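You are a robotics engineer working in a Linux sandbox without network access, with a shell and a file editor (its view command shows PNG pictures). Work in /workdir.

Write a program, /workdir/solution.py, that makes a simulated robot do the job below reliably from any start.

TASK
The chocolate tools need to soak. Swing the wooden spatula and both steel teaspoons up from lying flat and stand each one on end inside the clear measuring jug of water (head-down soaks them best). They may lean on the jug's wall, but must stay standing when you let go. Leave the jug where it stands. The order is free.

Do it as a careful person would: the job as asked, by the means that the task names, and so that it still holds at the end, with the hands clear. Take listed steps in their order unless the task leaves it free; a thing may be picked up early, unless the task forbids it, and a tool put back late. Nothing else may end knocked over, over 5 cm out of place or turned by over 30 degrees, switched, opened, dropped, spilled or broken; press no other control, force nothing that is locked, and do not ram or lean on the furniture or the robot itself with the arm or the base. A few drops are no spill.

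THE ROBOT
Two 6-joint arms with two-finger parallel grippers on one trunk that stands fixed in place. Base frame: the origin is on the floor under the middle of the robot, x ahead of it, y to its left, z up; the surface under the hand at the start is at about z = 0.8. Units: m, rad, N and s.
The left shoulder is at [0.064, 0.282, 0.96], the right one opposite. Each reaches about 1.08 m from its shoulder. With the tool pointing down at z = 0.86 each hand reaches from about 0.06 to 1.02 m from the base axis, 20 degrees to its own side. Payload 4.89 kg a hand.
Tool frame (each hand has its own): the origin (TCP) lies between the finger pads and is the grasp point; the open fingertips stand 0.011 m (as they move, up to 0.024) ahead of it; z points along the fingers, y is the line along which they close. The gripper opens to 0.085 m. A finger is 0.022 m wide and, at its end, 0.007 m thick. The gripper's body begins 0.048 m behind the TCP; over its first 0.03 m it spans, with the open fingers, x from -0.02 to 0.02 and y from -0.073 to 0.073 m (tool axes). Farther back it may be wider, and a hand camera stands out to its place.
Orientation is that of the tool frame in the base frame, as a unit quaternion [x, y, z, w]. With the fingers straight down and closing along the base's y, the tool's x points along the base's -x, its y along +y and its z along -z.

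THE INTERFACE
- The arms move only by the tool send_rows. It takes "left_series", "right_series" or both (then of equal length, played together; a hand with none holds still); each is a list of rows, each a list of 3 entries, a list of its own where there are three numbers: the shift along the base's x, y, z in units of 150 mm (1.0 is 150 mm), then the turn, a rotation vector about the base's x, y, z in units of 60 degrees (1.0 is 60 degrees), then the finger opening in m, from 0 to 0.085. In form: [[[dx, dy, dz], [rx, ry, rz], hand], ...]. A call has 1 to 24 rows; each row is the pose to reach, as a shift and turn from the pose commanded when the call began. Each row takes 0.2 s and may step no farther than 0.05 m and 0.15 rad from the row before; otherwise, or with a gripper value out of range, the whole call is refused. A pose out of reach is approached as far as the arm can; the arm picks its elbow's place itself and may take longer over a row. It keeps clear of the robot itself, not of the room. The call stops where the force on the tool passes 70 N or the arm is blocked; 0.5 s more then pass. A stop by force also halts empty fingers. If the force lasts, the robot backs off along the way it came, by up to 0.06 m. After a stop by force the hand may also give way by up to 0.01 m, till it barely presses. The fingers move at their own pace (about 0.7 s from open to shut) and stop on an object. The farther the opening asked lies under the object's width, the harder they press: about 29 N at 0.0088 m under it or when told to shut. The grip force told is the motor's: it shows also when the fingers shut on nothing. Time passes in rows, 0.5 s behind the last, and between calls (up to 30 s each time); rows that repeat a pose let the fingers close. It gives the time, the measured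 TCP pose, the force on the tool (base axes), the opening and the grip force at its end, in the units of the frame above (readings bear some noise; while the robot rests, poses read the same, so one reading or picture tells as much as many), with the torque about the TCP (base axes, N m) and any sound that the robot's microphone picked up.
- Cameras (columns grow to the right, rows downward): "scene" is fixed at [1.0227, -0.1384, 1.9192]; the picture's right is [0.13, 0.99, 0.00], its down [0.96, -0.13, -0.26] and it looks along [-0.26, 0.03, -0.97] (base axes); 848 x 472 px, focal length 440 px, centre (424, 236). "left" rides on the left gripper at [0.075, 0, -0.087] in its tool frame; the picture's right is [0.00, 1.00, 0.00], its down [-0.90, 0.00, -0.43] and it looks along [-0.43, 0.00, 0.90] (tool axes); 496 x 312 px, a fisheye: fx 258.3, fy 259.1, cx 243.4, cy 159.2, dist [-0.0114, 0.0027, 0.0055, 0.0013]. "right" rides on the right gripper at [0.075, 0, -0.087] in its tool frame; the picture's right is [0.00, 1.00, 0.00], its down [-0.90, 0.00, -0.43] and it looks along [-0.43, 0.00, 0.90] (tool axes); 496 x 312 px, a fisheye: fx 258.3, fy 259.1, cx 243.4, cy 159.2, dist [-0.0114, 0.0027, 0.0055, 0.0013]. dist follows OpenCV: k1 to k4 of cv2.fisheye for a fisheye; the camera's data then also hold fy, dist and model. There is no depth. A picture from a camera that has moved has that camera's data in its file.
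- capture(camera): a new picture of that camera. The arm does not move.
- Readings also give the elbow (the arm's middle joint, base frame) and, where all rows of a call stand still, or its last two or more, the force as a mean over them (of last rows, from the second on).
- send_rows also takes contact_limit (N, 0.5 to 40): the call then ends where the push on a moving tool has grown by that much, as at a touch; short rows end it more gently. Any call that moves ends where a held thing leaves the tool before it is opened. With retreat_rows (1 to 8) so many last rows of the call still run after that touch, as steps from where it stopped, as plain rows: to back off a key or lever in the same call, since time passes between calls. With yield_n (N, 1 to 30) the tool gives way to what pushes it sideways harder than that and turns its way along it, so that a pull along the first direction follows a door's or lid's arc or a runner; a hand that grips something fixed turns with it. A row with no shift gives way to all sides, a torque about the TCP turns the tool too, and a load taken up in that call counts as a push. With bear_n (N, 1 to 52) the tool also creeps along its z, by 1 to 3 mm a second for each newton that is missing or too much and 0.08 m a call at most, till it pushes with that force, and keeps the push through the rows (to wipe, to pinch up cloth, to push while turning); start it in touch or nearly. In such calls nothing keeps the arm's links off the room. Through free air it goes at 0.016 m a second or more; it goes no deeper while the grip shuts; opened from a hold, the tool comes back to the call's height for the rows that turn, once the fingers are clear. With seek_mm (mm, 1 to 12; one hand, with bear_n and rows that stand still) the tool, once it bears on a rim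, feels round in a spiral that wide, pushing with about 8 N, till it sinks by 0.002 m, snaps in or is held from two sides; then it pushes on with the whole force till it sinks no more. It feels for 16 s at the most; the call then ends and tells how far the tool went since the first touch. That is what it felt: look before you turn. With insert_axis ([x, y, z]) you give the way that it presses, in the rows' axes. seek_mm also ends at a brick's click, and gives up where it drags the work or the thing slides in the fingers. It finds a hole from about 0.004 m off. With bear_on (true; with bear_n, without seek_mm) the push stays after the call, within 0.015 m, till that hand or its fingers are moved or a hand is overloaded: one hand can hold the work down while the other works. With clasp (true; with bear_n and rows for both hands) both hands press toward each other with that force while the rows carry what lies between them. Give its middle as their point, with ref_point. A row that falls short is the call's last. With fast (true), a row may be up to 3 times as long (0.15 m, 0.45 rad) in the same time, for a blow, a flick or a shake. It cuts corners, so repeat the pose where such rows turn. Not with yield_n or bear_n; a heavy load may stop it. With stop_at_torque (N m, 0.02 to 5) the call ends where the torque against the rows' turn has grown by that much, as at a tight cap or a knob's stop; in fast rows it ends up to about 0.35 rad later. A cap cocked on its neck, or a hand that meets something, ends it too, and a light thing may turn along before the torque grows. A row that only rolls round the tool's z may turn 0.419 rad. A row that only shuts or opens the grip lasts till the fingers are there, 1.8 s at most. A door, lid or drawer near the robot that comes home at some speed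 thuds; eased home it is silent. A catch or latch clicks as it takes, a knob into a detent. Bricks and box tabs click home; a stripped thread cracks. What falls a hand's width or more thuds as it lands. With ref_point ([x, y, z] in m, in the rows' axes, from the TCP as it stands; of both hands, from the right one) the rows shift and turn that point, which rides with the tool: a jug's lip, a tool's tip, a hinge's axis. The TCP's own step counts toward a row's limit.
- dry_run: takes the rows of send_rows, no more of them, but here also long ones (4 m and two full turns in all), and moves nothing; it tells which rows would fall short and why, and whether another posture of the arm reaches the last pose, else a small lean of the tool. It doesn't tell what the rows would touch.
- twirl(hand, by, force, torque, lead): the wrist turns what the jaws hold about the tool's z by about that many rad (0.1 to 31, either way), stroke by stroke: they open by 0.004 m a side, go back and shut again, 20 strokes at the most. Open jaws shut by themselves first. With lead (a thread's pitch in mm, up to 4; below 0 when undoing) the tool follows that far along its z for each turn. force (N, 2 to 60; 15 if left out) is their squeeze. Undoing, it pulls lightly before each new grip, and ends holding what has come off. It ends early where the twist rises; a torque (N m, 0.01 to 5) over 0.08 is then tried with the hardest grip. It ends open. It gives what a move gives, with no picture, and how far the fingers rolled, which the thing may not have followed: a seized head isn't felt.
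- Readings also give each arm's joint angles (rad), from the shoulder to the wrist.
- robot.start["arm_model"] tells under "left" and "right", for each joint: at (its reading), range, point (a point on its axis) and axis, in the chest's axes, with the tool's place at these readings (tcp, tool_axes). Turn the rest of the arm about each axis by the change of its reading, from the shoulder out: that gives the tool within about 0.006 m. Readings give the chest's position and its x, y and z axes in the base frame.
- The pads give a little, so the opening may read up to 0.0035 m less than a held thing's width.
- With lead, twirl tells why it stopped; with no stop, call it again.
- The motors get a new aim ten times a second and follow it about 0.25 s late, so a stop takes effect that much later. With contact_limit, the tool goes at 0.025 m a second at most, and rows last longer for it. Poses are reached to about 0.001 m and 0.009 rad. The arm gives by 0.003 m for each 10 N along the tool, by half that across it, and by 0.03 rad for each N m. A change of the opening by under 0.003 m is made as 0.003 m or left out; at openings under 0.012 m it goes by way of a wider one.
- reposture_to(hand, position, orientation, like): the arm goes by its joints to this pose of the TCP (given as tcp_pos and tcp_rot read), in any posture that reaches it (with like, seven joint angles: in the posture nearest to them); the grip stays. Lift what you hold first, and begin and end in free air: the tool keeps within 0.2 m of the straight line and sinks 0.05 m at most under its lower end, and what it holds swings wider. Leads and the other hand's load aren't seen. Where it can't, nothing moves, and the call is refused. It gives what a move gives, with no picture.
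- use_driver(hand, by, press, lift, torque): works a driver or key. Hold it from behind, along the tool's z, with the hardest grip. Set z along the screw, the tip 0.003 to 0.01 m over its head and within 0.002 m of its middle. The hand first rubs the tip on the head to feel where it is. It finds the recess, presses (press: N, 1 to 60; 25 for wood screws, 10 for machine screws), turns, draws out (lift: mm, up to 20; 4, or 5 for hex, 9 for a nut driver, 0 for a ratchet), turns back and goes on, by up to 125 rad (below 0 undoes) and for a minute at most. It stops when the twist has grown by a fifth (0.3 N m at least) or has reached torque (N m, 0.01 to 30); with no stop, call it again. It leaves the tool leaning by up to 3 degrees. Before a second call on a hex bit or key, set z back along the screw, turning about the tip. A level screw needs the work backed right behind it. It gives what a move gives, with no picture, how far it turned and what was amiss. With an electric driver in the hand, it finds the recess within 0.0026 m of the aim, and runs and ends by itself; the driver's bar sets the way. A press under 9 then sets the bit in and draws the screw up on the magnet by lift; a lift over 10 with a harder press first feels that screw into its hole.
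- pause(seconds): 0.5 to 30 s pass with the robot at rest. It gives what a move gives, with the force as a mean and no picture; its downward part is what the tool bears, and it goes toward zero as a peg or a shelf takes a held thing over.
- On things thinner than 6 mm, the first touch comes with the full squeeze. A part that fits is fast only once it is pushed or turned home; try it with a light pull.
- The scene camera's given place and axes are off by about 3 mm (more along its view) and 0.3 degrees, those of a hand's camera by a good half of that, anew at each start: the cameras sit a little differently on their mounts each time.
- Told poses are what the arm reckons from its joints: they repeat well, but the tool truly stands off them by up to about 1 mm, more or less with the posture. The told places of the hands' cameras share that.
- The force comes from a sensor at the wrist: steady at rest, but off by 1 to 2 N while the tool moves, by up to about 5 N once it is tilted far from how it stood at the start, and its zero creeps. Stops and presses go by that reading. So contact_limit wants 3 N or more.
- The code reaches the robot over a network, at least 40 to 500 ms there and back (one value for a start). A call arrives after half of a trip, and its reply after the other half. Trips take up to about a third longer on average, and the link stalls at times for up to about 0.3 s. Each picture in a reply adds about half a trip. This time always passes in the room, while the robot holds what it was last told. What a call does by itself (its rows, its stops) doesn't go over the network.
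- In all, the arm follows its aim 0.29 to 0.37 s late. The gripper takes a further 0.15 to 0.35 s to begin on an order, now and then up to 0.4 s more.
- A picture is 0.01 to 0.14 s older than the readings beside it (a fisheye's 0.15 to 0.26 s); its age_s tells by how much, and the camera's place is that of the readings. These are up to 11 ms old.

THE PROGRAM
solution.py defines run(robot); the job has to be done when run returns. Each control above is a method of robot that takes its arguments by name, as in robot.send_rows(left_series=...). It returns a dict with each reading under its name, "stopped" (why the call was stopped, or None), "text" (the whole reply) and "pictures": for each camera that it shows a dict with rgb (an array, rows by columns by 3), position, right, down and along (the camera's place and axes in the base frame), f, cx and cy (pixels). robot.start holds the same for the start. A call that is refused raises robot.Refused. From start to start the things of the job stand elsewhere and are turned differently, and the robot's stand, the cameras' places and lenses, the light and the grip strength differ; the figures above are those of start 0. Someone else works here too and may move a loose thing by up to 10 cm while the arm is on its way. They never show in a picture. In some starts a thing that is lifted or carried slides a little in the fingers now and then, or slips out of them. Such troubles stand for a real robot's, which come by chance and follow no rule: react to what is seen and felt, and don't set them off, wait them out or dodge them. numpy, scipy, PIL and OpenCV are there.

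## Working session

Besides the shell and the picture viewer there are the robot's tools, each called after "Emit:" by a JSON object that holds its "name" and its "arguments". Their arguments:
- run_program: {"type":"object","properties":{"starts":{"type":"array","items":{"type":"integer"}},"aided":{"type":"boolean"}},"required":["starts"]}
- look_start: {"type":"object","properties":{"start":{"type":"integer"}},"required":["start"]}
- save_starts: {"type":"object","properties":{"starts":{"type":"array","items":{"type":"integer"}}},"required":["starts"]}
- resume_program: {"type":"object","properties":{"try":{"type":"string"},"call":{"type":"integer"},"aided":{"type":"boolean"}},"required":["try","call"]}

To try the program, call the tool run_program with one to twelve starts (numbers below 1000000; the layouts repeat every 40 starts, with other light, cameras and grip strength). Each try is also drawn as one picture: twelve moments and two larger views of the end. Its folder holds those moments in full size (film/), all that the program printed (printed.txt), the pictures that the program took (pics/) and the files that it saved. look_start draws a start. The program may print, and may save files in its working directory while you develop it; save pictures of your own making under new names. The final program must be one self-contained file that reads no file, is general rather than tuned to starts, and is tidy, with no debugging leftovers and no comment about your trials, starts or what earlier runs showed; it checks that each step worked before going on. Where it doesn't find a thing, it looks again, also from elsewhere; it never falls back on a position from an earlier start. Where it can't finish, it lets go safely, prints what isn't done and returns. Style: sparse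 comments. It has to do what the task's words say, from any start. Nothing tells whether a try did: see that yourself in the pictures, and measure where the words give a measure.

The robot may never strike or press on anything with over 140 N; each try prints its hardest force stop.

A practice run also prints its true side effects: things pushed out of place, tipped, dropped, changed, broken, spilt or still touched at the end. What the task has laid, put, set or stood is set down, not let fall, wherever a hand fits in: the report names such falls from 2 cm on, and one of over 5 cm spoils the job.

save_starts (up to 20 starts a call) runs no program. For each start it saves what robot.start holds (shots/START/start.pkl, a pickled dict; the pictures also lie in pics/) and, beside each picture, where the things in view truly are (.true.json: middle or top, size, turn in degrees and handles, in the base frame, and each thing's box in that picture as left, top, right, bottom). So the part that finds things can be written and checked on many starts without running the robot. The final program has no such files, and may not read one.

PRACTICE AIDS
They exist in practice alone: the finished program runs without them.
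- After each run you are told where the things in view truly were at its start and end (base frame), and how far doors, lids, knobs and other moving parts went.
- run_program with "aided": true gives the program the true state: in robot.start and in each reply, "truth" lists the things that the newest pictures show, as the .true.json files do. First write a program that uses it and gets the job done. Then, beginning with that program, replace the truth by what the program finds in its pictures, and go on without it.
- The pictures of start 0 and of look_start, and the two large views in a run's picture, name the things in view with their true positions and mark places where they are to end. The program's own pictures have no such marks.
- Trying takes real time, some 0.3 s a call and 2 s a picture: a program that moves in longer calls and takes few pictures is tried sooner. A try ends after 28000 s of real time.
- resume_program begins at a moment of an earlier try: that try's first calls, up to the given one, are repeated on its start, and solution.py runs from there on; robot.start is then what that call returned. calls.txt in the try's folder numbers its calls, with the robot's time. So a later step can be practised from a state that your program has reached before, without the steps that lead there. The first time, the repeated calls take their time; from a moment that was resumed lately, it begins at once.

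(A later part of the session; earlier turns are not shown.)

```bash
cd /workdir/dev; cat src/a_head.py; cat src/z_debug.py; cat build.sh; cat t64.py; cat story.py
```

```text
"""Stand the wooden spatula and both teaspoons head-down in the measuring jug.

Each tool is pinched by its handle with the hand leaning toward the head, swung upright and
lowered until it touches the jug's floor. A tool that cannot be pinched that way where it
lies is first laid on a bare spot nearer the robot, or dragged a little with a fingertip;
a teaspoon beyond the fingers' reach is drawn nearer with the spatula.
"""
from collections import Counter
from contextlib import suppress
from dataclasses import dataclass
from functools import cache, partial
from itertools import chain, product

import cv2
import numpy as np
from scipy import ndimage
from scipy.spatial.transform import Rotation

UP = np.array([0.0, 0.0, 1.0])
TABLE = 0.8
COMPASS = np.radians(np.arange(0, 360, 3))

JUG_FLOOR, JUG_WATER, JUG_RIM = TABLE + 0.006, TABLE + 0.05, TABLE + 0.145
BASE_RADIUS, WATER_RADIUS, RIM_RADIUS = 0.047, 0.049, 0.0595
JUG_SHADE = (-0.3, -0.22, -0.07), (0.02, 0.15, 0.1)


def heading(angle):
    angle = np.asarray(angle, float)
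    return np.stack([np.cos(angle), np.sin(angle), np.zeros_like(angle)], -1)


def bearing(vector):
    return np.arctan2(vector[..., 1], vector[..., 0])


def dot(a, b):
    return (a * b).sum(-1)


def unit(vector):
    return vector / np.linalg.norm(vector, axis=-1, keepdims=True)


def wrap(angle):
    return (angle + np.pi) % (2 * np.pi) - np.pi


def grid(*axes):
    return np.array(list(product(*axes)), float)


def span(half, step):
    return np.arange(-round(half / step), round(half / step) + 1) * step


def level_axes(yaw):
    along = heading(yaw)
    return np.stack([along, np.cross(UP, along), np.broadcast_to(UP, along.shape)], -1)


def carried(position, axes, points):
    """Points of a moving frame, for any number of its poses."""
    return np.asarray(position)[..., None, :] + points @ np.swapaxes(axes, -1, -2)


class Shape:
    """A flat-lying tool: half width and height along its axis, with the head toward +x."""

    def __init__(self, name, colour, trust, profile, parts):
        self.name, self.colour, self.trust, self.parts = name, colour, trust, parts
        self.stations, self.widths, self.heights = np.array(profile).T / 1000
        self.end = self.stations[-1]
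        self.tip = np.array([self.end, 0, self.heights[-1]])
        along = np.linspace(-self.end, self.end, round(2 * self.end / 0.01) + 1)
        self.points = np.array([[u, side * self.width(u), self.height(u)] for u in along for side in (-1, 1)])

    def width(self, u):
        return np.interp(u, self.stations, self.widths)

    def height(self, u):
        return np.interp(u, self.stations, self.heights)

    @cache
    def outline(self, start=-1, stop=1):
        """Evenly spaced points round the tool's edge, the edge's direction at each, and points just outside."""
        side = np.column_stack([self.stations, self.widths])
        corners = np.vstack([side, side[::-1] * [1, -1], side[:1]])
        way = np.concatenate([[0], np.cumsum(np.linalg.norm(np.diff(corners, axis=0), axis=1))])
        marks = np.linspace(0, way[-1], 160, endpoint=False)
        u, v = (np.interp(marks, way, c) for c in corners.T)
        angles = np.arctan2(np.roll(v, -1) - np.roll(v, 1), np.roll(u, -1) - np.roll(u, 1))
        keep = (u >= start) & (u < stop)
        points = np.column_stack([u, v, self.height(u)])[keep]
        return points, angles[keep], points + 0.016 * heading(angles[keep] + np.pi / 2)

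    @cache
    def patch(self, start, stop, blur):
        """Points on and around a stretch of the tool, and how far the tool covers each."""
        reach = self.width(np.linspace(start, stop, 20)).max() + 0.008
        u, v = grid(np.linspace(start, stop, 28), np.linspace(-reach, reach, 19)).T
        inside = np.minimum(self.width(u) - np.abs(v), self.end - np.abs(u))
        return np.column_stack([u, v, self.height(u)]), np.clip(0.5 + inside / blur, 0, 1)


SPOON = Shape("teaspoon", "steel", 0.6,
              [(-70, 2, 2), (-66, 4.5, 2), (-55, 4.6, 1), (-45, 4.4, 2), (-30, 3.7, 4.5), (-10, 2.7, 9),
               (10, 2, 12), (22, 2.3, 13), (27, 8, 12), (35, 13, 11), (45, 14.5, 11), (57, 12.5, 11),
               (66, 7, 11), (70, 1, 11)],
              [(-0.088, -0.035), (-0.035, 0.02), (0.018, 0.08)])
SPATULA = Shape("spatula", "red", 0.25,
                [(-148.5, 2, 7), (-143, 6.5, 7), (-135, 7.5, 7), (-125, 6.5, 7), (-115, 5, 6), (70, 5, 6),
                 (78, 7, 6), (100, 26, 6), (110, 28, 6), (143, 26, 6), (148.5, 15, 6)],
                [(-0.162, -0.06), (-0.06, 0.07), (0.07, 0.162)])
BESIDE_NECK = np.linspace((-0.035, 0.012, 0.004), (0.012, 0.01, 0.012), 14)
FACE_DOWN = Rotation.from_euler("Y", 0.07).as_matrix() * [1, 1, -1]


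@dataclass
class Lying:
    shape: Shape
    position: np.ndarray
    yaw: float
    score: float = 1.0

    @property
    def points(self):
        return carried(self.position, level_axes(self.yaw), self.shape.points)

    def covers(self, places, margin):
        x, y, _ = np.moveaxis((places - self.position) @ level_axes(self.yaw), -1, 0)
        return (np.abs(x) < self.shape.end + margin) & (np.abs(y) < self.shape.width(x) + margin)


@dataclass
class Standing:
    shape: Shape
    side: float
    seen: bool


@dataclass
class Jug:
    position: np.ndarray
    yaw: float
    score: float = 1.0


def apart(a, b):
    return np.linalg.norm(a.position - b.position)


import pickle as _pickle, sys as _sys, time as _time
_S = {"truth": {}, "n": 0, "t": 0}
_NAMES = {"teaspoon": "R", "stirring spoon": "L", "wooden spatula": "W", "measuring jug": "J"}


def _log(*a):
    with open("log.txt", "a") as f:
        _print("%6.1f" % _S["t"], *a, file=f)


def _note(r):
    _S["t"] = r.get("time", _S["t"])
    for t in r.get("truth") or []:
        k = _NAMES.get(t["name"])
        if k:
            _S["truth"][k] = t


def _stack():
    f, names = _sys._getframe(2), []
    while f:
        if isinstance(f.f_locals.get("self"), Job) and not f.f_code.co_name.startswith("<"):
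            names.append(f.f_code.co_name)
        f = f.f_back
    return "/".join(n for n in names[::-1] if n not in ("run", "stand_next", "wrapper", "view", "close_view"))


class _Robot:
    def __init__(self, robot):
        self._r, self.start, self.Refused = robot, robot.start, robot.Refused
        self._last = dict(robot.start)
        _note(robot.start)

    def send_rows(self, **k):
        side = "left" if "left_series" in k else "right"
        try:
            r = self._r.send_rows(**k)
        except self.Refused as e:
            _log("REFUSED", e)
            raise
        _note(r)
        self._last = r
        for line in r["text"].split("\n"):
            if "leant" in line or ("hardest" in line and line != _S.get("hardest")):
                _log("LEANT", line)
                _S["hardest"] = line
        _log("  rows", _stack(), side[0], len(k[side + "_series"]), r[side + "_tcp_pos"], "gap", r[side + "_finger_gap"],
             "F", r[side + "_wrist_force"], "TOUCH" if "tool changed" in (r["stopped"] or "") else (r["stopped"] or "")[:110], "SOUND " + str(r.get("sound")) if r.get("sound") else "")
        return r

    def capture(self, camera):
        r = self._r.capture(camera=camera)
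        _note(r)
        _S["n"] += 1
        now = {_NAMES[t["name"]]: t for t in r.get("truth") or [] if t["name"] in _NAMES}
        _pickle.dump(dict(camera=camera, picture=r["pictures"][camera], readings={k: v for k, v in self._last.items() if k not in ("pictures", "truth")},
                          truth=dict(_S["truth"]), now=now, tag=_stack(), extra=_S.get("extra"), start={k: self.start[k] for k in ("arm_model", "chest position")}),
                     open("c%03d.pkl" % _S["n"], "wb"))
        _log("PIC", _S["n"], camera, _stack(), " ".join("%s%s y%d t%d z%s" % (k, t["centre"], t["yaw"], t["tilt"], t["foot_top_z"]) for k, t in now.items()))
        return r

    def __getattr__(self, name):
        def call(**k):
            r = getattr(self._r, name)(**k)
            _note(r)
            if "time" in r:
                self._last = r
            return r
        return call


def _show(x):
    if isinstance(x, (list, tuple)):
        return "[" + ", ".join(_show(y) for y in x) + "]"
    if isinstance(x, (Lying, Jug)):
        return "%s(%.3f %.3f y%.0f s%.2f)" % (x.shape.name if isinstance(x, Lying) else "jug", *x.position[:2], np.degrees(x.yaw), x.score)
    if isinstance(x, Pick):
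        _S["extra"] = (x.arm.side, x.grip.shape.name, x.grip.station, x.grip.tilt, x.grip.reverse)
        return "%s(%s u%.3f tilt%.0f rev%d skew%.0f c%.2f)" % (type(x.grip).__name__, x.arm.side, x.grip.station, np.degrees(x.grip.tilt), x.grip.reverse, np.degrees(x.skew), x.cost) + (" beside %.3f" % x.grip.beside if isinstance(x.grip, Hook) else "")
    if isinstance(x, Rake):
        return "rake(%s z%s stroke%s c%.2f)" % (x.position.round(3), x.axes[:, 2].round(2), x.stroke.round(3), x.cost)
    if isinstance(x, Stand):
        return "stand(side%.0f %s z%s c%.2f)" % (np.degrees(x.side), x.position.round(4), x.axes[:, 2].round(2), x.cost)
    if isinstance(x, (float, np.floating)):
        return "%.3f" % x
    if isinstance(x, np.ndarray):
        return str(x.round(3).tolist())
    return type(x).__name__ if isinstance(x, (Grip, Arm)) else str(x)


def _trace(cls, name, cut=None):
    if not hasattr(cls, name):
        return
    plain = getattr(cls, name)

    def wrapper(self, *a, **k):
        t = _time.time()
        out = plain(self, *a, **k)
        if name != "stand" or _sys._getframe(1).f_code.co_name not in ("plan", "finals", "<listcomp>"):
            _log(name.upper(), _show(out[:cut] if cut else out), "%.1fs" % (_time.time() - t))
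        return out
    setattr(cls, name, wrapper)


_trace(TopView, "find_tools", 4)
_trace(TopView, "find_jug")
_trace(TopView, "find_slip")
_trace(TopView, "find_standing")
for _n in ("plan", "stand", "rake"):
    _trace(Room, _n)
for _n in ("survey", "water", "look_in_jug", "spot_again"):
    _trace(Job, _n)
_print = print
_plain_send = Arm.send


def _send(self, positions, axes, opening=None, **options):
    job = _S.get("job")
    if job and job.room:
        try:
            P, A = np.array([self.position, *positions]), np.array([self.axes, *axes])
            P, A = np.vstack([P, (P[1:] + P[:-1]) / 2]), np.vstack([A, (A[1:] + A[:-1]) / 2])
            wide = max(self.opening, opening or 0)
            pts = np.vstack([hand_points(wide, 0.004), job.taken[0].held() if self.holds else NOTHING])
            h = job.room.jug_distance(carried(P, A, pts), hollow=True).min()
            l = np.nanmin((job.room.jug_distance(self.posture(self.solve(P, A))[2]) - LINK_RADII).min(-1))
            if min(h, l) < 0.022:
                _log("NEAR", _stack(), "hand %.0f links %.0f" % (1000 * h, 1000 * l))
        except Exception as e:
            _log("NEAR?", e)
    return _plain_send(self, positions, axes, opening, **options)


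Arm.send = _send


def print(*a):
    _log("PRINT", *a)
    _print("%.0f" % _S["t"], *a)


def run(robot):
    robot = _Robot(robot)
    _S["job"] = Job(robot)
    _S["job"].run()
    robot.capture(camera="scene")
#!/bin/bash
cd /workdir/dev
if [ "$1" = final ]; then cat src/[a-y]_*.py > ../solution.py; else cat src/[a-z]_*.py > ../solution.py; fi
python -m py_compile ../solution.py && wc -l ../solution.py
from lib import *
import json,sys
from PIL import Image
def pic(d,name):
    p=json.load(open(f'{d}/pics/{name}.json')); p['rgb']=np.array(Image.open(f'{d}/pics/{name}.png').convert('RGB')); p['hidden']=np.zeros(p['rgb'].shape[:2],bool); p['position']=np.array(p['position']); return p
def jugs(self,n=6):
    def score(places):
        water, rim = self.water_match(places), self.circle_match(places, RIM_RADIUS, JUG_RIM, 0.05)
        return 0.4 * water + 0.2 * rim + 0.4 * np.minimum(water, rim)
    angles = np.linspace(0, 2 * np.pi, 90, endpoint=False)
    edge = heading(angles) * WATER_RADIUS + (JUG_WATER - TABLE) * UP
    places = self.outline_search(edge, angles + np.pi / 2, edge - 0.025 * heading(angles), [0], 40)[:, :2]
    out=[climb(score, place, (0.006, 0.006), 5) for place in places[np.argsort(-score(places))[:n]]]
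    return [(p.round(3).tolist(),round(float(v),2),round(float(self.water_match(p[None])[0]),2),round(float(self.circle_match(p[None], RIM_RADIUS, JUG_RIM, 0.05)[0]),2)) for p,v in sorted(out,key=lambda o:-o[1])]
if __name__=='__main__':
    d='/workdir/runs/044_start406'
    names=sorted((f[:-4] for f in os.listdir(d+'/pics') if f.endswith('png')),key=lambda s:int(s.split('_')[0]))
    for nm in names[3:30]:
        p=pic(d,nm)
        if 'scene' in nm: v=TopView(p,(.36,-.7),(1.3,.75),.002)
        else:
            c=p['position']+np.array(p['along'])*(p['position'][2]-.8)/-p['along'][2]; v=TopView(p,c-.25,c+.25,.001)
        print(nm,p['position'].round(2),jugs(v,3))
    ims=[Image.open(f'{d}/pics/{n}.png').convert('RGB') for n in names[3:16]]
    M=Image.new('RGB',(496*3,472+312*3)); M.paste(ims[0],(0,0))
    for i,im in enumerate([i for i in ims if i.size[0]<500][:9]): M.paste(im,(i%3*496,472+i//3*312))
    M.save('z.png')
import sys,glob,re
for r in sys.argv[1:]:
  for d in sorted(glob.glob(f'/workdir/runs/{r}*')):
    print('=====',d)
    for l in open(d+'/log.txt'):
        l=l.rstrip()
        if ' PLAN ' in l or 'PRINT' in l or ' WATER ' in l or 'FIND_SLIP' in l or 'FIND_STANDING' in l or ' drag ' in l or 'LOOK_IN' in l: print(l[:150])
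        elif 'rows' in l and (re.search(r'pinch . 1 .* gap 0\.0(0|1[0-4])',l) or 'left the tool' in l or '/lower' in l): print(re.sub(r' F \[.*?\]','',l)[:110])
        elif 'PIC' in l and ('put_in' in l or ' scene  ' in l):
            p=l.split(); print(' '.join(p[:3]),p[4][-18:],' '.join('%s(%s y%s t%s %s)'%m for m in re.findall(r'([LRW])\[(.*?)\] y(\S+) t(\S+) z\[(.*?)\]',l) if float(m[4].split(',')[1])>.83))
```

```bash
cd /workdir/dev; cat src/c_arm.py
```

```text
# ---------------------------------------------------------------- the arms

UPPER_ARM, FOREARM, WRIST_OFFSET, WRIST_LINK, TOOL_LENGTH = 0.425, 0.392, 0.134, 0.1, 0.2422
# Joint ranges that keep an arm off itself and the other arm, and away from singular postures.
JOINT_LOW, JOINT_HIGH = np.array([(-1.8, 1.0), (-1.5, 1.9), (0.16, 2.4), (0.6, 3.8), (0.4, 2.4), (-3.02, 3.02)]).T
LINK_RADII = np.repeat((0.058, 0.068, 0.052, 0.049), (14, 1, 6, 11))
PAD_HALF = 0.011
WIDE = 0.085
CAMERA_PLACE, CAMERA_PITCH = np.array([0.075, 0, -0.087]), 0.445


class Interrupted(Exception):
    """A step did not go as planned."""


def tool_axes(yaw, tilt):
    """Fingers down with the camera toward yaw, then leaning toward yaw by tilt."""
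    yaw, tilt = np.broadcast_arrays(yaw, tilt)
    sin, cos = np.sin(tilt)[..., None], np.cos(tilt)[..., None]
    x, z = cos * heading(yaw) + sin * UP, sin * heading(yaw) - cos * UP
    return np.stack([x, np.cross(z, x), z], -1)


def fingertip(opening):
    """How far the fingertips stand ahead of the TCP."""
    return np.sqrt(0.0575 ** 2 - (opening / 2 - 0.0057) ** 2) - 0.033


def leeway(joints):
    """The least angle by which a posture lies within the joint ranges."""
    folded = joints[..., 4] + 0.25 * joints[..., 3]
    return np.minimum(np.minimum(joints - JOINT_LOW, JOINT_HIGH - joints).min(-1), 3.1 - folded)


def strain(joints):
    """A cost that grows toward the ends of the joint ranges and a stretched elbow; infinite past them."""
    room = leeway(joints)
    return np.where(room > 0, 2 * np.maximum(0, 0.15 - room) + 2 * np.maximum(0, 0.55 - joints[..., 2]), np.inf)


@cache
def hand_points(opening, step):
    """Points along the outer edges of the fingers, their links and the camera, in tool axes."""
    gap, tip = opening / 2, fingertip(opening)
    edges = [[(x, gap + 0.0075, tip), (x, gap + 0.012, tip - 0.008), (x, gap + 0.013, tip - 0.037)]
             for x in (-PAD_HALF, PAD_HALF)]
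    edges += [[(x, gap + 0.028, tip - 0.044), (x, 0.063 + gap / 4, -0.068), (x, 0.042, -0.095)]
              for x in (-0.0135, 0.0135)]
    edges += [[(x, gap + 0.012, tip - 0.04), (x, 0.02, -0.08)] for x in (-0.0195, 0.0195)]
    edges += [[(-0.056, 0.018, -0.083), (-0.056, 0.018, -0.12)],
              [(0.062, 0.016, -0.095), (0.087, 0.016, -0.082), (0.103, 0.016, -0.105)]]
    points = np.vstack([np.linspace(a, b, int(np.linalg.norm(np.subtract(a, b)) / step) + 2)
                        for edge in edges for a, b in zip(edge, edge[1:])])
    points = np.unique(points.round(5), axis=0)
    return np.vstack([points, points * [1, -1, 1]])


class Arm:
    def __init__(self, robot, side, readings):
        self.robot, self.side, self.readings = robot, side, readings
        self.sign = 1 if side == "left" else -1
        self.base = np.add(robot.start["chest position"], robot.start["arm_model"][side]["point"][0])
        self.opening = WIDE
        self.failures = Counter()
        self.home = self.solve(self.base + 0.46 * heading(self.sign * 0.4) + 0.22 * UP,
                               tool_axes(np.pi + self.sign * 0.7, 0.0))

    @property
    def position(self):
        return np.array(self.readings[self.side + "_tcp_pos"])

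    @property
    def axes(self):
        return Rotation.from_quat(self.readings[self.side + "_tcp_rot"]).as_matrix()

    @property
    def gap(self):
        return self.readings[self.side + "_finger_gap"]

    @property
    def holds(self):
        return self.opening == 0 and self.gap > 0.001

    @property
    def joints(self):
        joints = self.solve(self.position, self.axes)
        return joints if np.isfinite(joints).all() else np.delete(self.readings[self.side + "_joint angles"], 2)

    def solve(self, position, axes):
        """Joint angles in the elbow-up posture; NaN out of reach."""
        x, z = axes[..., 0], axes[..., 2]
        wrist = position - TOOL_LENGTH * z - self.base
        with np.errstate(invalid="ignore", divide="ignore"):
            pan = bearing(wrist) + self.sign * np.arcsin(WRIST_OFFSET / np.hypot(wrist[..., 0], wrist[..., 1]))
            out, across = heading(pan), heading(pan + np.pi / 2)
            link = unit(np.cross(z, across))
            far, high = dot(wrist - WRIST_LINK * link, out), (wrist - WRIST_LINK * link)[..., 2]
            elbow = np.arccos((far ** 2 + high ** 2 - UPPER_ARM ** 2 - FOREARM ** 2) / (2 * UPPER_ARM * FOREARM))
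            shoulder = np.arctan2(far, high) - np.arctan2(FOREARM * np.sin(elbow), UPPER_ARM + FOREARM * np.cos(elbow))
            return np.stack([-self.sign * pan, shoulder, elbow,
                             shoulder + elbow + np.arctan2(link[..., 2], dot(link, out)),
                             np.arccos(-self.sign * dot(z, across)),
                             self.sign * np.arctan2(dot(np.cross(link, x), z), -dot(link, x))], -1)

    def posture(self, joints):
        """The TCP's position and axes, and points along the links from the elbow to the palm."""
        pan, shoulder, elbow, pitch, yaw, roll = np.moveaxis(joints[..., None], -2, 0)
        out, across = heading(-self.sign * pan[..., 0]), heading(np.pi / 2 - self.sign * pan[..., 0])
        bend = self.base + UPPER_ARM * (np.sin(shoulder) * out + np.cos(shoulder) * UP)
        first = bend + FOREARM * (np.sin(shoulder + elbow) * out + np.cos(shoulder + elbow) * UP)
        second = first - self.sign * WRIST_OFFSET * across
        link = np.cos(pitch - shoulder - elbow) * out + np.sin(pitch - shoulder - elbow) * UP
        third = second + WRIST_LINK * link
        z = np.sin(yaw) * np.cross(across, link) - self.sign * np.cos(yaw) * across
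        x = self.sign * np.sin(roll) * np.cross(z, link) - np.cos(roll) * link
        stretches = ((bend, first, 15), (first + self.sign * 0.015 * across, second, 6),
                     (second - 0.02 * link, third, 5), (third - 0.02 * z, third + 0.125 * z, 6))
        links = np.concatenate([np.linspace(a, b, n, axis=-2) for a, b, n in stretches], -2)
        return third + TOOL_LENGTH * z, np.stack([x, np.cross(z, x), z], -1), links

    def balls(self):
        """Centres and radii of balls that cover the arm as it stands."""
        gap, tip = self.gap / 2, fingertip(min(self.gap, WIDE))
        finger = np.vstack([np.linspace([0, gap + 0.005, tip - 0.005, 0.013], [0, gap + 0.007, tip - 0.035, 0.014], 7),
                            np.linspace([0, gap + 0.013, tip - 0.043, 0.018], [0, 0.04 + gap / 4, -0.07, 0.018], 6)])
        hand = np.vstack([finger, finger * [1, -1, 1, 1], [0, 0, -0.08, 0.045], [0.08, 0, -0.1, 0.035]])
        links = self.posture(self.joints)[2]
        return (np.vstack([carried(self.position, self.axes, hand[:, :3]), links]),
                np.concatenate([hand[:, 3], np.full(len(links), 0.06)]))

    def paths(self, goal):
        """Paths of joint angles to a goal, ever more arched: first with the TCP on a straight course, then swinging."""
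        start, share = self.joints, np.linspace(0, 1, 81)[:, None]
        here, there = self.posture(np.array([start, goal]))[0]
        for straight, arch, ramp in product((True, False), (0, 0.08, 0.16, 0.25, 0.4, 0.6), (0.35, 0.12)):
            rise = arch * (1 - np.clip(1 - np.minimum(share, 1 - share) / ramp, 0, 1) ** 2)
            along = share if ramp > 0.2 else np.clip((share - 0.06) / 0.88, 0, 1)
            path = start + along * (goal - start) - rise * [0, 1, 0, 1, 0, 0]
            if straight:
                path = self.solve(here + along * (there - here) + 0.6 * rise * UP, self.posture(path)[1])
            if leeway(path).min() > min(leeway(start), 0) - 0.02 and np.abs(np.diff(path, axis=0)).max() < 0.15:
                yield path

    def send(self, positions, axes, opening=None, **options):
        """Play poses as rows; gives the reason of a stop, or None."""
        self.opening = self.opening if opening is None else opening
        for first in range(0, len(positions), 24):
            shifts = (np.array(positions[first:first + 24]) - self.position) / 0.15
            turns = Rotation.from_matrix(np.array(axes[first:first + 24]) @ self.axes.T).as_rotvec() / (np.pi / 3)
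            rows = [[shift.tolist(), turn.tolist(), float(self.opening)] for shift, turn in zip(shifts, turns)]
            series = {self.side + "_series": rows}
            if len(rows) > 1 and "fall short" in self.robot.dry_run(**series)["text"]:
                raise Interrupted(f"the way of the {self.side} hand is out of reach")
            self.readings.update(self.robot.send_rows(**series, **options))
            if self.readings["stopped"]:
                return self.readings["stopped"]
        return None

    def arrive(self, stop, position):
        if stop or np.linalg.norm(self.position - position) > 0.01:
            raise Interrupted(f"the {self.side} hand did not arrive ({stop or 'out of reach'})")

    def line(self, position, axes=None, opening=None, step=0.03, **options):
        start, turned = self.position, self.axes
        turn = np.zeros(3) if axes is None else Rotation.from_matrix(axes @ turned.T).as_rotvec()
        count = int(max(np.linalg.norm(position - start) / step, np.linalg.norm(turn) / 0.1)) + 1
        shares = np.arange(1, count + 1)[:, None] / count
        return self.send(start + shares * (position - start), Rotation.from_rotvec(shares * turn).as_matrix() @ turned,
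                         opening, **options)

    def move(self, position, axes=None, opening=None, step=0.03):
        self.arrive(self.line(position, axes, opening, step), position)

    def feel(self, position, step, force=4):
        """Move slowly toward a place; gives whether something was touched on the way."""
        stop = self.line(position, step=step, contact_limit=force)
        if stop and "force on the tool changed" not in stop:
            raise Interrupted(f"the {self.side} hand was stopped ({stop})")
        return bool(stop)

    def touch_down(self, position, up, slack):
        """Feel the way down to a place; gives whether the first touch came no higher above it than the slack."""
        touched = self.feel(position + 0.025 * up, 0.005) or self.feel(position - 0.008 * up, 0.002)
        return touched and self.position[2] < position[2] + slack

    def grip(self, opening):
        self.send([self.position], [self.axes], opening)

    def pinch(self):
        """Shut the fingers, drawing back as their tips move out."""
        while self.opening > 0.036:
            opening = self.opening - 0.008
            self.move(self.position - (fingertip(opening) - fingertip(self.opening)) * self.axes[:, 2], opening=opening)
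        self.grip(0.0)

    def follow(self, path):
        """Go along a dense path of joint angles, easing in and out."""
        positions, axes, _ = self.posture(path)
        turns = Rotation.from_matrix(axes[1:] @ np.swapaxes(axes[:-1], 1, 2)).magnitude()
        way = np.cumsum([0, *np.maximum(np.linalg.norm(np.diff(positions, axis=0), axis=1) / 0.04, turns / 0.115)])
        paces = np.ones(int(way[-1]) + 2)
        paces[[0, -1]] = 0.5
        marks = np.cumsum(paces) * way[-1] / paces.sum()
        positions, axes, _ = self.posture(np.column_stack([np.interp(marks, way, joint) for joint in path.T]))
        self.arrive(self.send(positions, axes), positions[-1])
```

```bash
cd /workdir/dev; cat src/d_plan.py
```

```text
# ---------------------------------------------------------------- planning

CLUTTER_TOP = TABLE + 0.065
LIFT, APPROACH = 0.1, 0.075
DRAG, DRAG_FEE = 0.05, 1.6
ABOVE_JUG = (JUG_RIM - JUG_FLOOR + 0.03) * UP
NOTHING = np.empty((0, 3))
FACE_DOWN_GAP = 0.00835


@dataclass(eq=False)
class Grip:
    """The TCP's pose in the frame of a lying tool, with the lowest fingertip edge on the table at a station."""
    shape: Shape
    station: float
    tilt: float
    reverse: bool = False
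    cost: float = 0.0

    def __post_init__(self):
        self.axes = tool_axes(np.pi * self.reverse, self.tilt)
        self.edge = np.array([-PAD_HALF * np.sign(self.tilt), 0, fingertip(0.01)])
        self.position = np.array([self.station, 0, 0]) - self.axes @ self.edge

    def held(self):
        return (self.shape.points - self.position) @ self.axes

    def pose(self, position, axes, skew=0.0):
        """The TCP's pose for a pose of the tool, turned by skew about the pinch."""
        turned = axes @ level_axes(skew) @ self.axes
        return position + self.station * axes[..., 0] - turned @ self.edge, turned

    def as_seen(self, picture, arm):
        """The grip as this arm's camera shows it."""
        turned = arm.axes @ self.axes.T
        picture = seen_from(picture, arm.position - turned @ self.position, turned)
        view = TopView(picture, (self.station, -0.07), (1.7 * self.shape.end, 0.07), 0.001)
        slide, pivot = view.find_slip(self.shape, self.station)
        if self.shape is SPOON and arm.gap > FACE_DOWN_GAP:
            # Face down, a teaspoon fills a wider gap and needs more lean than its picture may show.
            pivot = max(pivot, 0.09)
        return Grip(self.shape, self.station - slide, self.tilt + pivot)

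    def hover(self, axes, up):
        """The shift from the pinch to a place from which the hand's camera sees the tool; higher beside the jug."""
        height = (0.1 if self.shape is SPOON else 0.14) + 0.2 * np.linalg.norm(up - UP, axis=-1, keepdims=True)
        camera = self.position + self.axes @ CAMERA_PLACE
        ahead = camera[0] * (1 if self.reverse else -1)
        near, far = ((camera[2] + height) * np.tan(self.tilt - CAMERA_PITCH + off) for off in (-0.22, 0.22))
        return height * up + (ahead - np.clip(ahead, near, far)) * np.cross(UP, axes[..., 1])

    def opening(self, skew):
        """The opening that lets both fingers pass the tool."""
        position, axes = self.pose(np.zeros(3), np.eye(3), skew)
        x, y, z = ((self.shape.points - position) @ axes).T
        between = (np.abs(x) < PAD_HALF + 0.006) & (z < self.edge[2] + 0.006) & (z > -0.03)
        return max(0.03 if self.shape is SPOON else 0.044, round(2 * np.abs(y[between]).max() + 0.016, 3))

    def price(self, skew):
        return self.cost + 1.2 * skew ** 2 + 0.2 * abs(skew)


@dataclass(eq=False)
class Hook(Grip):
    """Shut fingertips set down in a teaspoon's bowl or beside a handle, to drag the tool."""
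    beside: float = 0.0

    def pose(self, position, axes, skew=0.0):
        return super().pose(position + self.beside * axes[..., 1], axes, skew)

    def held(self):
        return NOTHING

    def opening(self, skew):
        return 0.0

    def price(self, skew):
        return self.cost


@cache
def final_grips(shape):
    """Grips from which a tool can be stood in the jug: the hand leans toward the head."""
    if shape is SPOON:
        return [Grip(shape, -0.033, np.radians(tilt)) for tilt in (51, 56)]
    return [Grip(shape, -0.035, np.radians(tilt), cost=(50 - tilt) / 60) for tilt in (30, 40, 50)]


@cache
def moving_grips(shape):
    """Grips for laying a tool down elsewhere, the cheapest near its balance point."""
    stations = (0.003, -0.012, -0.03, -0.042, -0.054) if shape is SPOON else (0.03, -0.02, -0.08)
    grips = []
    for station, tilt, reverse in product(stations, (-40, -32, -25, -15, 0, 15, 25, 32, 40, 48, 56), (False, True)):
        head_side = (tilt > 0) != reverse
        if shape is SPOON and station > 0 and (tilt == 0 or head_side and abs(tilt) < 35):
            station -= 0.006
        flimsy = 100 * max(0, -0.03 - station) if shape is SPOON else 0
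        cost = abs(tilt) / 150 + 6 * abs(station - stations[0]) + flimsy
        grips.append(Grip(shape, station, np.radians(tilt), reverse, cost))
    return grips


@cache
def raking_grips():
    """Grips that let the spatula reach far ahead of the hand."""
    return [Grip(SPATULA, station, np.radians(tilt), cost=-10 * station)
            for station, tilt in product((-0.04, -0.065, -0.09), (48, 56))]


@cache
def hooks(shape):
    places = list(product((0.005, -0.025) if shape is SPOON else (0.03, -0.06), (-0.024, 0.024)))
    return [Hook(shape, station, np.radians(tilt), cost=tilt / 150 + 20 * abs(beside), beside=beside)
            for (station, beside), tilt in product(places + [(0.046, 0.0)] * (shape is SPOON), (15, 35, 48, 56))]


@dataclass
class Pick:
    arm: Arm
    grip: Grip
    skew: float
    cost: float

    def pose(self, tool):
        return self.grip.pose(tool.position, level_axes(tool.yaw), self.skew)


@dataclass
class Stand:
    """A pose of the TCP that stands the held tool on the jug's floor, leaning toward a side, and the way out."""
    shape: Shape
    side: float
    position: np.ndarray
    axes: np.ndarray
    retreat: np.ndarray
    cost: float


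@dataclass
class Rake:
    """A pose of the TCP that bears the held spatula's edge on the table beyond a teaspoon, and the stroke."""
    position: np.ndarray
    axes: np.ndarray
    stroke: np.ndarray
    cost: float


def box_distance(*gaps):
    """Distance from a box, given the gaps along its axes; negative inside."""
    return np.sqrt(sum(np.maximum(gap, 0) ** 2 for gap in gaps)) + np.minimum(np.max(gaps, 0), 0)


class Room:
    """What the arms have to keep clear of while they go for the first of the tools, and the choices that follow."""

    def __init__(self, view, jug, standing, tools=()):
        self.view, self.jug, self.standing, self.others = view, jug, standing, tools[1:]
        self.front = view.front_edge(jug.position[0])
        known = (view.places[..., 0] < self.front + 0.01) | view.behind(jug, view.places, 0.075)
        flat = self.footprint(tools, 0.016)
        specks = view.clutter() & ~known & ~flat
        cores = self.way_to(~ndimage.binary_fill_holes(self.way_to(specks) < 0.011)) > 0.026
        self.to_solid = np.minimum(self.way_to(cores) - 0.018, self.way_to(~view.seen & ~known) + 0.01)
        self.to_speck = self.way_to(specks | self.footprint(self.others, 0.005))
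        self.to_anything = np.minimum(self.to_solid, self.way_to(specks | flat))

    def footprint(self, tools, margin):
        return np.any([tool.covers(self.view.places, margin) for tool in tools], 0)

    def way_to(self, mask):
        return ndimage.distance_transform_edt(~mask) * self.view.cell

    def lookup(self, values, points):
        cells = np.nan_to_num((points[..., :2] - self.view.low) / self.view.cell).round().astype(int)
        return values[np.clip(cells[..., 0], 0, len(values) - 1), np.clip(cells[..., 1], 0, values.shape[1] - 1)]

    def jug_distance(self, points, hollow=False):
        """Distance from the jug and from a spatula that stands in it."""
        x, y, z = np.moveaxis((points - self.jug.position) @ level_axes(self.jug.yaw), -1, 0)
        z = z + TABLE
        out = np.hypot(x, y) - np.interp(z, [TABLE, JUG_RIM], [BASE_RADIUS, RIM_RADIUS])
        parts = [box_distance(np.abs(out + 0.001) - 0.0015 if hollow else out, z - JUG_RIM),
                 box_distance(np.abs(x - 0.08) - 0.022, np.abs(y) - 0.013, z - JUG_RIM + 0.005),
                 box_distance(np.abs(x + 0.066) - 0.007, np.abs(y) - 0.02, np.abs(z - JUG_RIM + 0.015) - 0.015)]
        for other in self.standing:
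            if other.shape is SPATULA:
                handle = (0.053 + 0.25 * (z - JUG_RIM))[..., None] * heading(other.side - self.jug.yaw)
                off = np.hypot(x - handle[..., 0], y - handle[..., 1]) - 0.008 - 0.2 * np.maximum(z - JUG_RIM, 0)
                parts.append(box_distance(off, z - TABLE - 0.305))
        return np.min(parts, 0)

    def way_up(self, points):
        """The shift by which these points rise 1 m: slanted off the jug's flared wall where they lie beside it."""
        out = (points - self.jug.position) * [1, 1, 0] + np.maximum(0, points[..., 2:] - JUG_RIM) * 100 * UP
        out = np.take_along_axis(out, dot(out, out).argmin(-1)[..., None, None], -2)[..., 0, :]
        far = np.linalg.norm(out, axis=-1, keepdims=True)
        return UP + np.interp(far, (0.04, 0.042, 0.11, 0.15), (0, 0.3, 0.3, 0)) * heading(bearing(out))

    def clearance(self, arm, joints, hand, hollow=False):
        """Least distance of the links and of the hand's points from the jug, and the undersides of both."""
        position, axes, links = arm.posture(joints)
        points = carried(position, axes, hand)
        return ((self.jug_distance(links) - LINK_RADII).min(-1), self.jug_distance(points, hollow).min(-1),
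                links - LINK_RADII[:, None] * UP, points)

    def risk(self, points, radius):
        """The cost of bringing these points down over clutter."""
        solid = np.clip(1 + (radius - self.lookup(self.to_solid, points)) / 0.012, 0, 1)
        speck = np.clip(1 + (radius - self.lookup(self.to_speck, points)) / 0.012, 0, 1)
        depth = CLUTTER_TOP - points[..., 2]
        each = 2.5 * solid * np.clip(depth / 0.03, 0, 1) + 0.3 * speck * np.clip(depth / 0.02 - 2, 0, 1)
        return each.max(-1) + 2 * each.mean(-1)

    def nearness(self, arm, joints, hand, least):
        """The cost of coming near the jug on ways that each pass through a few postures."""
        gap = np.minimum(*self.clearance(arm, joints, hand)[:2]).min(0)
        return np.where(gap > least, 30 * np.maximum(0, least + 0.02 - gap), np.inf)

    def crowding(self, arm, joints, hand):
        """The cost of coming near the table and its clutter on such ways; the links feel no touch and keep off."""
        position, axes, links = arm.posture(joints)
        to_table = np.where(links[..., 0] > self.front - 0.04, links[..., 2] - TABLE, np.inf)
        to_solid = box_distance(self.lookup(self.to_solid, links), links[..., 2] - CLUTTER_TOP)
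        gap = (np.minimum(to_table, to_solid) - LINK_RADII).min((0, 2))
        risk = self.risk(links - LINK_RADII[:, None] * UP, 0.05) + self.risk(carried(position, axes, hand), 0.0)
        return np.where(gap > 0.007, risk.max(0), np.inf)

    def cramping(self, points):
        """The cost of sliding each row of points so near to other things or the table's edge."""
        room = np.min([self.lookup(self.to_solid, points), self.lookup(self.to_speck, points),
                       self.jug_distance(points) - 0.03, points[..., 0] - self.front - 0.04], (0, 2))
        return 20 * np.maximum(0, 0.025 - room)

    def reach_down(self, arm, grip, position, yaw, skew=0.0):
        """The cost of bringing the hand down onto a tool at each of these poses, and of lifting it."""
        tcp, axes = grip.pose(position, level_axes(yaw), skew)
        up = self.way_up(carried(position, level_axes(yaw), grip.shape.points))
        lowest = (fingertip(0.01) - fingertip(grip.opening(skew))) * axes[..., 2] - 0.002 * up
        way = tcp + np.array([lowest, LIFT * up, *np.linspace(APPROACH * up, grip.hover(axes, up), 4)])
        joints = arm.solve(way, axes[None])
        cost = strain(joints).max(0) + grip.price(skew)
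        fits = np.isfinite(cost)
        if not fits.any():
            return cost
        hand = hand_points(grip.opening(skew), 0.02)
        if (hand @ grip.axes[2] + grip.position[2])[hand[:, 2] < -0.03].min() < 0.012:
            return cost + np.inf
        joints = joints[:, fits]
        cost[fits] += self.crowding(arm, joints[[0, -1]], hand) + np.max([
            self.nearness(arm, joints, hand, 0.01),
            self.nearness(arm, joints[1:3], np.vstack([hand, grip.held()]), 0.005),
            self.nearness(arm, joints[-1:], hand_points(WIDE, 0.02), 0.02)], 0)
        return cost

    def picks(self, arm, tool, grips, skews):
        """For each grip that can be had, its best pick; the cheapest first."""
        found = []
        for grip in grips:
            best = Pick(arm, grip, 0.0, np.inf)
            for skew in np.radians(sorted(skews, key=abs)):
                if grip.price(skew) < best.cost and grip.opening(skew) < 0.075:
                    cost = self.reach_down(arm, grip, tool.position[None], np.array([tool.yaw]), skew)[0]
                    best = min(best, Pick(arm, grip, skew, cost + 0.6 * arm.failures[grip]), key=lambda pick: pick.cost)
            found.append(best)
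        return sorted((pick for pick in found if np.isfinite(pick.cost)), key=lambda pick: pick.cost)

    def stand(self, arm, grip, blocked=()):
        """The best way to stand a held tool in the jug with its head near the wall, or None."""
        shape = grip.shape
        feet, leans, rolls = ((0.018, 0.014, 0.01), (8, 6), (0,)) if shape is SPOON else ((0.03,), (7,), (0, 180))
        side, foot, lean, roll = grid(np.radians(range(0, 360, 10)), feet, np.radians(leans), np.radians(rolls)).T
        turn = Rotation.from_euler("ZYX", np.column_stack([side + np.pi, np.pi / 2 - lean, roll])).as_matrix()
        origin = self.jug.position + foot[:, None] * heading(side) + (JUG_FLOOR - TABLE) * UP - turn @ shape.tip
        position, axes = origin + turn @ grip.position, turn @ grip.axes
        sideways = -heading(side) * np.sign(dot(heading(side), axes[..., 2]))[:, None]
        retreat = 0.03 * (UP - axes[..., 2]) if shape is SPOON else 0.09 * sideways + 0.05 * UP
        joints = arm.solve(np.array([position, position + ABOVE_JUG, position + retreat]), axes[None])
        cost = strain(joints).max(0) + 30 * (feet[0] - foot) - lean + 0.15 * (2 - np.sin(joints[0, :, 4]))
        # The spout, opposite the handle, gives a leaning tool no hold.
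        cost += 5 * np.maximum(0, 0.6 - np.abs(wrap(side - self.jug.yaw - np.pi)))
        for other in self.standing:
            cost += 2 * (np.abs(wrap(side - other.side)) - 2.1) ** 2
        for other in blocked:
            cost += 8 * np.maximum(0, 1 - np.abs(wrap(side - other.side)))
        fits = np.isfinite(cost)
        if not fits.any():
            return None
        to_links, to_hand, _, _ = self.clearance(arm, joints[0, fits], hand_points(0.016, 0.004), hollow=True)
        cost[fits] += np.where((to_links > 0.012) & (to_hand > 0.002), 100 * np.maximum(0, 0.009 - to_hand), np.inf)
        best = np.nan_to_num(cost, nan=np.inf).argmin()
        if not np.isfinite(cost[best]):
            return None
        return Stand(shape, side[best], position[best], axes[best], retreat[best], cost[best])

    def rake(self, arm, grip, spoon):
        """The best way to draw a teaspoon nearer with the spatula, held face down and steep, or None."""
        outward = bearing(spoon.position - arm.base)
        yaw, pitch, length = grid(outward + span(0.7, 0.1), np.radians((44, 50, 56, 62)), (0.07, 0.1, 0.13)).T
        x, y, _ = np.moveaxis((spoon.points - spoon.position) @ level_axes(yaw), -1, 0)
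        edge = spoon.position + (np.where(np.abs(y) < 0.03, x, 0).max(1) + 0.015)[:, None] * heading(yaw)
        turn = Rotation.from_euler("ZYX", np.column_stack([yaw, pitch, np.full_like(yaw, np.pi)])).as_matrix()
        position, axes = edge + turn @ (grip.position - SPATULA.tip) - 0.01 * UP, turn @ grip.axes
        stroke = -length[:, None] * heading(yaw)
        joints = arm.solve(np.array([position, position + stroke, position + LIFT * UP]), axes[None])
        blade = carried(edge, level_axes(yaw), grid((-0.03, 0, 0.02), span(0.028, 0.014), (0,)))
        swept = np.concatenate([blade, spoon.points + 0.7 * stroke[:, None]], 1)
        hand = hand_points(0.01, 0.02)
        still_far = np.maximum(0, np.linalg.norm(spoon.position + 0.7 * stroke - arm.base, axis=1) - 0.98)
        cost = (strain(joints).max(0) + self.crowding(arm, joints, hand) + self.nearness(arm, joints, hand, 0.015)
                + self.cramping(swept) + 10 * still_far)
        # A flat blade wedges what it meets, and rides over the thin end of the handle.
        cost += 2 * np.cos(pitch) + 8 * np.maximum(0, -np.cos(yaw - spoon.yaw) - 0.75)
        best = np.nan_to_num(cost, nan=np.inf).argmin()
        return Rake(position[best], axes[best], stroke[best], cost[best]) if np.isfinite(cost[best]) else None

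    def spots(self, shape, near):
        """Poses on bare table, well behind its edge, with a cost for each and for the way there."""
        x, y, yaw = grid(np.arange(0.08, 0.3, 0.035) + self.front, span(0.6, 0.04), np.radians(range(0, 360, 20))).T
        position = np.column_stack([x, y, np.full_like(x, TABLE)])
        points = carried(position, level_axes(yaw), shape.points)
        room = np.minimum(self.lookup(self.to_anything, points), self.jug_distance(points) - 0.04).min(1)
        inside = points[..., 0].min(1) - self.front
        way = np.linspace(near, position, 12)
        over_things = np.clip(1 - np.minimum(self.lookup(self.to_solid, way), self.jug_distance(way)) / 0.07, 0, 1)
        cost = (15 * np.maximum(0, 0.04 - room) + 8 * np.maximum(0, 0.07 - inside) + 2 * over_things.mean(0)
                + 4 * np.maximum(0, x - self.front - 0.16) + 0.6 * np.linalg.norm(position - near, axis=1))
        keep = (room > 0.015) & (inside > 0.03)
        return position[keep], yaw[keep], cost[keep]

    def finals(self, arms, shape):
        """The arms and grips with which a tool can be stood in the jug, each with its cost."""
        stands = [(arm, grip, self.stand(arm, grip)) for arm, grip in product(arms, final_grips(shape))]
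        return [(arm, grip, stand.cost) for arm, grip, stand in stands if stand and self.lookouts(arm, 0, grip.held())]

    def plan(self, arms, tool, finals, patience):
        """A pick and, unless it is one of the finals, the pose to which it moves the tool."""
        if not finals:
            return None, None
        skews = (0,) if tool.shape is SPOON else (-20, -10, 0, 10, 20)
        options = [(pick.cost + extra, pick, None) for arm, grip, extra in finals
                   for pick in self.picks(arm, tool, [grip], skews)]
        fee = min(final[2] for final in finals) + patience
        if all(option[0] > fee for option in options):
            options += self.relays(arms, tool, finals, patience - 0.5)
        if all(option[0] > fee + DRAG_FEE for option in options):
            options += self.drags(arms, tool, fee + DRAG_FEE)
        return min(options, key=lambda option: option[0], default=(0, None, None))[1:]

    def relays(self, arms, tool, finals, fee):
        position, yaw, cost = self.spots(tool.shape, tool.position)
        cost += fee + np.min([self.reach_down(arm, grip, position, yaw) + extra for arm, grip, extra in finals], 0)
        keep = np.argsort(cost)[:400]
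        position, yaw, cost = position[keep], yaw[keep], cost[keep]
        options = []
        for arm in arms:
            for pick in self.picks(arm, tool, moving_grips(tool.shape), range(-50, 51, 10))[:8]:
                turn = np.abs(wrap(yaw - tool.yaw - pick.skew))
                total = cost + pick.cost + 0.5 * self.reach_down(arm, pick.grip, position, yaw) + 0.03 * turn
                if np.isfinite(total).any():
                    best = total.argmin()
                    options.append((total[best], pick, Lying(tool.shape, position[best], yaw[best])))
        return options

    def drags(self, arms, tool, fee):
        ways = COMPASS[::10]
        position, yaw = tool.position + DRAG * heading(ways), np.full(len(ways), tool.yaw)
        fee = fee + self.cramping(carried(position, level_axes(yaw), tool.shape.points))
        options = []
        for arm in arms:
            far = np.linalg.norm(position - arm.base, axis=1)
            cost = fee + 8 * np.maximum(0, far - max(0.95, far.min()))
            for pick in self.picks(arm, tool, hooks(tool.shape), range(-180, 180, 12)):
                hook = pick.grip
                total = (cost + 0.5 * pick.cost + 0.3 * self.reach_down(arm, hook, position, yaw, pick.skew)
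                         + 0.5 * arm.failures[hook.station, hook.beside])
                total[hook.beside * np.sin(tool.yaw - ways) < 0.7 * abs(hook.beside)] = np.inf
                options.append((total.min(), pick, Lying(tool.shape, position[total.argmin()], tool.yaw)))
        return [option for option in options if np.isfinite(option[0])]

    def lookouts(self, arm, yaw, held):
        """Poses for looking into the jug, with a held tool beside it and over the table; the best first."""
        turn, shift, back = grid(span(np.pi, 0.35), (-0.08, 0.08) if len(held) else (0,), (0.03, 0.1, 0.17)).T
        axes = tool_axes(yaw + turn, -0.1 - 1.7 * back)
        height = 0.18 - (axes[:, 2] @ held.T).min(1) if len(held) else np.full(len(turn), 0.33)
        offset = np.column_stack([back, shift, height])
        position = self.jug.position + (level_axes(yaw + turn) @ offset[..., None])[..., 0]
        cost = (strain(arm.solve(position, axes)) + 0.5 * np.abs(turn) + np.linalg.norm(position - arm.position, axis=1)
                + 8 * back + 10 * np.maximum(0, self.front + 0.1 - position[:, 0]))
        clear = self.jug_distance(carried(position, axes, np.vstack([hand_points(WIDE, 0.02), held]))).min(1) > 0.02
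        return [(position[i], axes[i]) for i in np.argsort(cost) if clear[i] and np.isfinite(cost[i])]

    def route(self, arm, goal, held):
        """A path of joint angles to the goal, arched as far as it takes to pass over everything."""
        routes, hand = [], np.vstack([hand_points(arm.opening, 0.02), held])
        for path in arm.paths(goal):
            to_links, to_hand, links, points = self.clearance(arm, path, hand)
            low = np.concatenate([links, points], 1)
            height = np.where(low[..., 0] > self.front - 0.05, low[..., 2], 2.0).min(1) - CLUTTER_TOP
            gaps = np.array([to_links, to_hand, height])
            growth = np.linspace(0, 0.15, len(path))
            at_ends = np.minimum(gaps[:, :1] + growth, gaps[:, -1:] + growth[::-1])
            wanted = np.minimum([[0.035], [0.035], [0.024]], at_ends - 0.002)
            if (gaps < np.maximum(0.6 * wanted, 0.002))[:2, 1:].any():
                continue
            routes.append(((gaps - wanted).min(), path))
            if routes[-1][0] >= 0:
                return path
        shortfall, path = max(routes, key=lambda route: route[0], default=(-1, None))
        if shortfall < -0.014:
            raise Interrupted(f"no clear way for the {arm.side} arm")
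        return path
```

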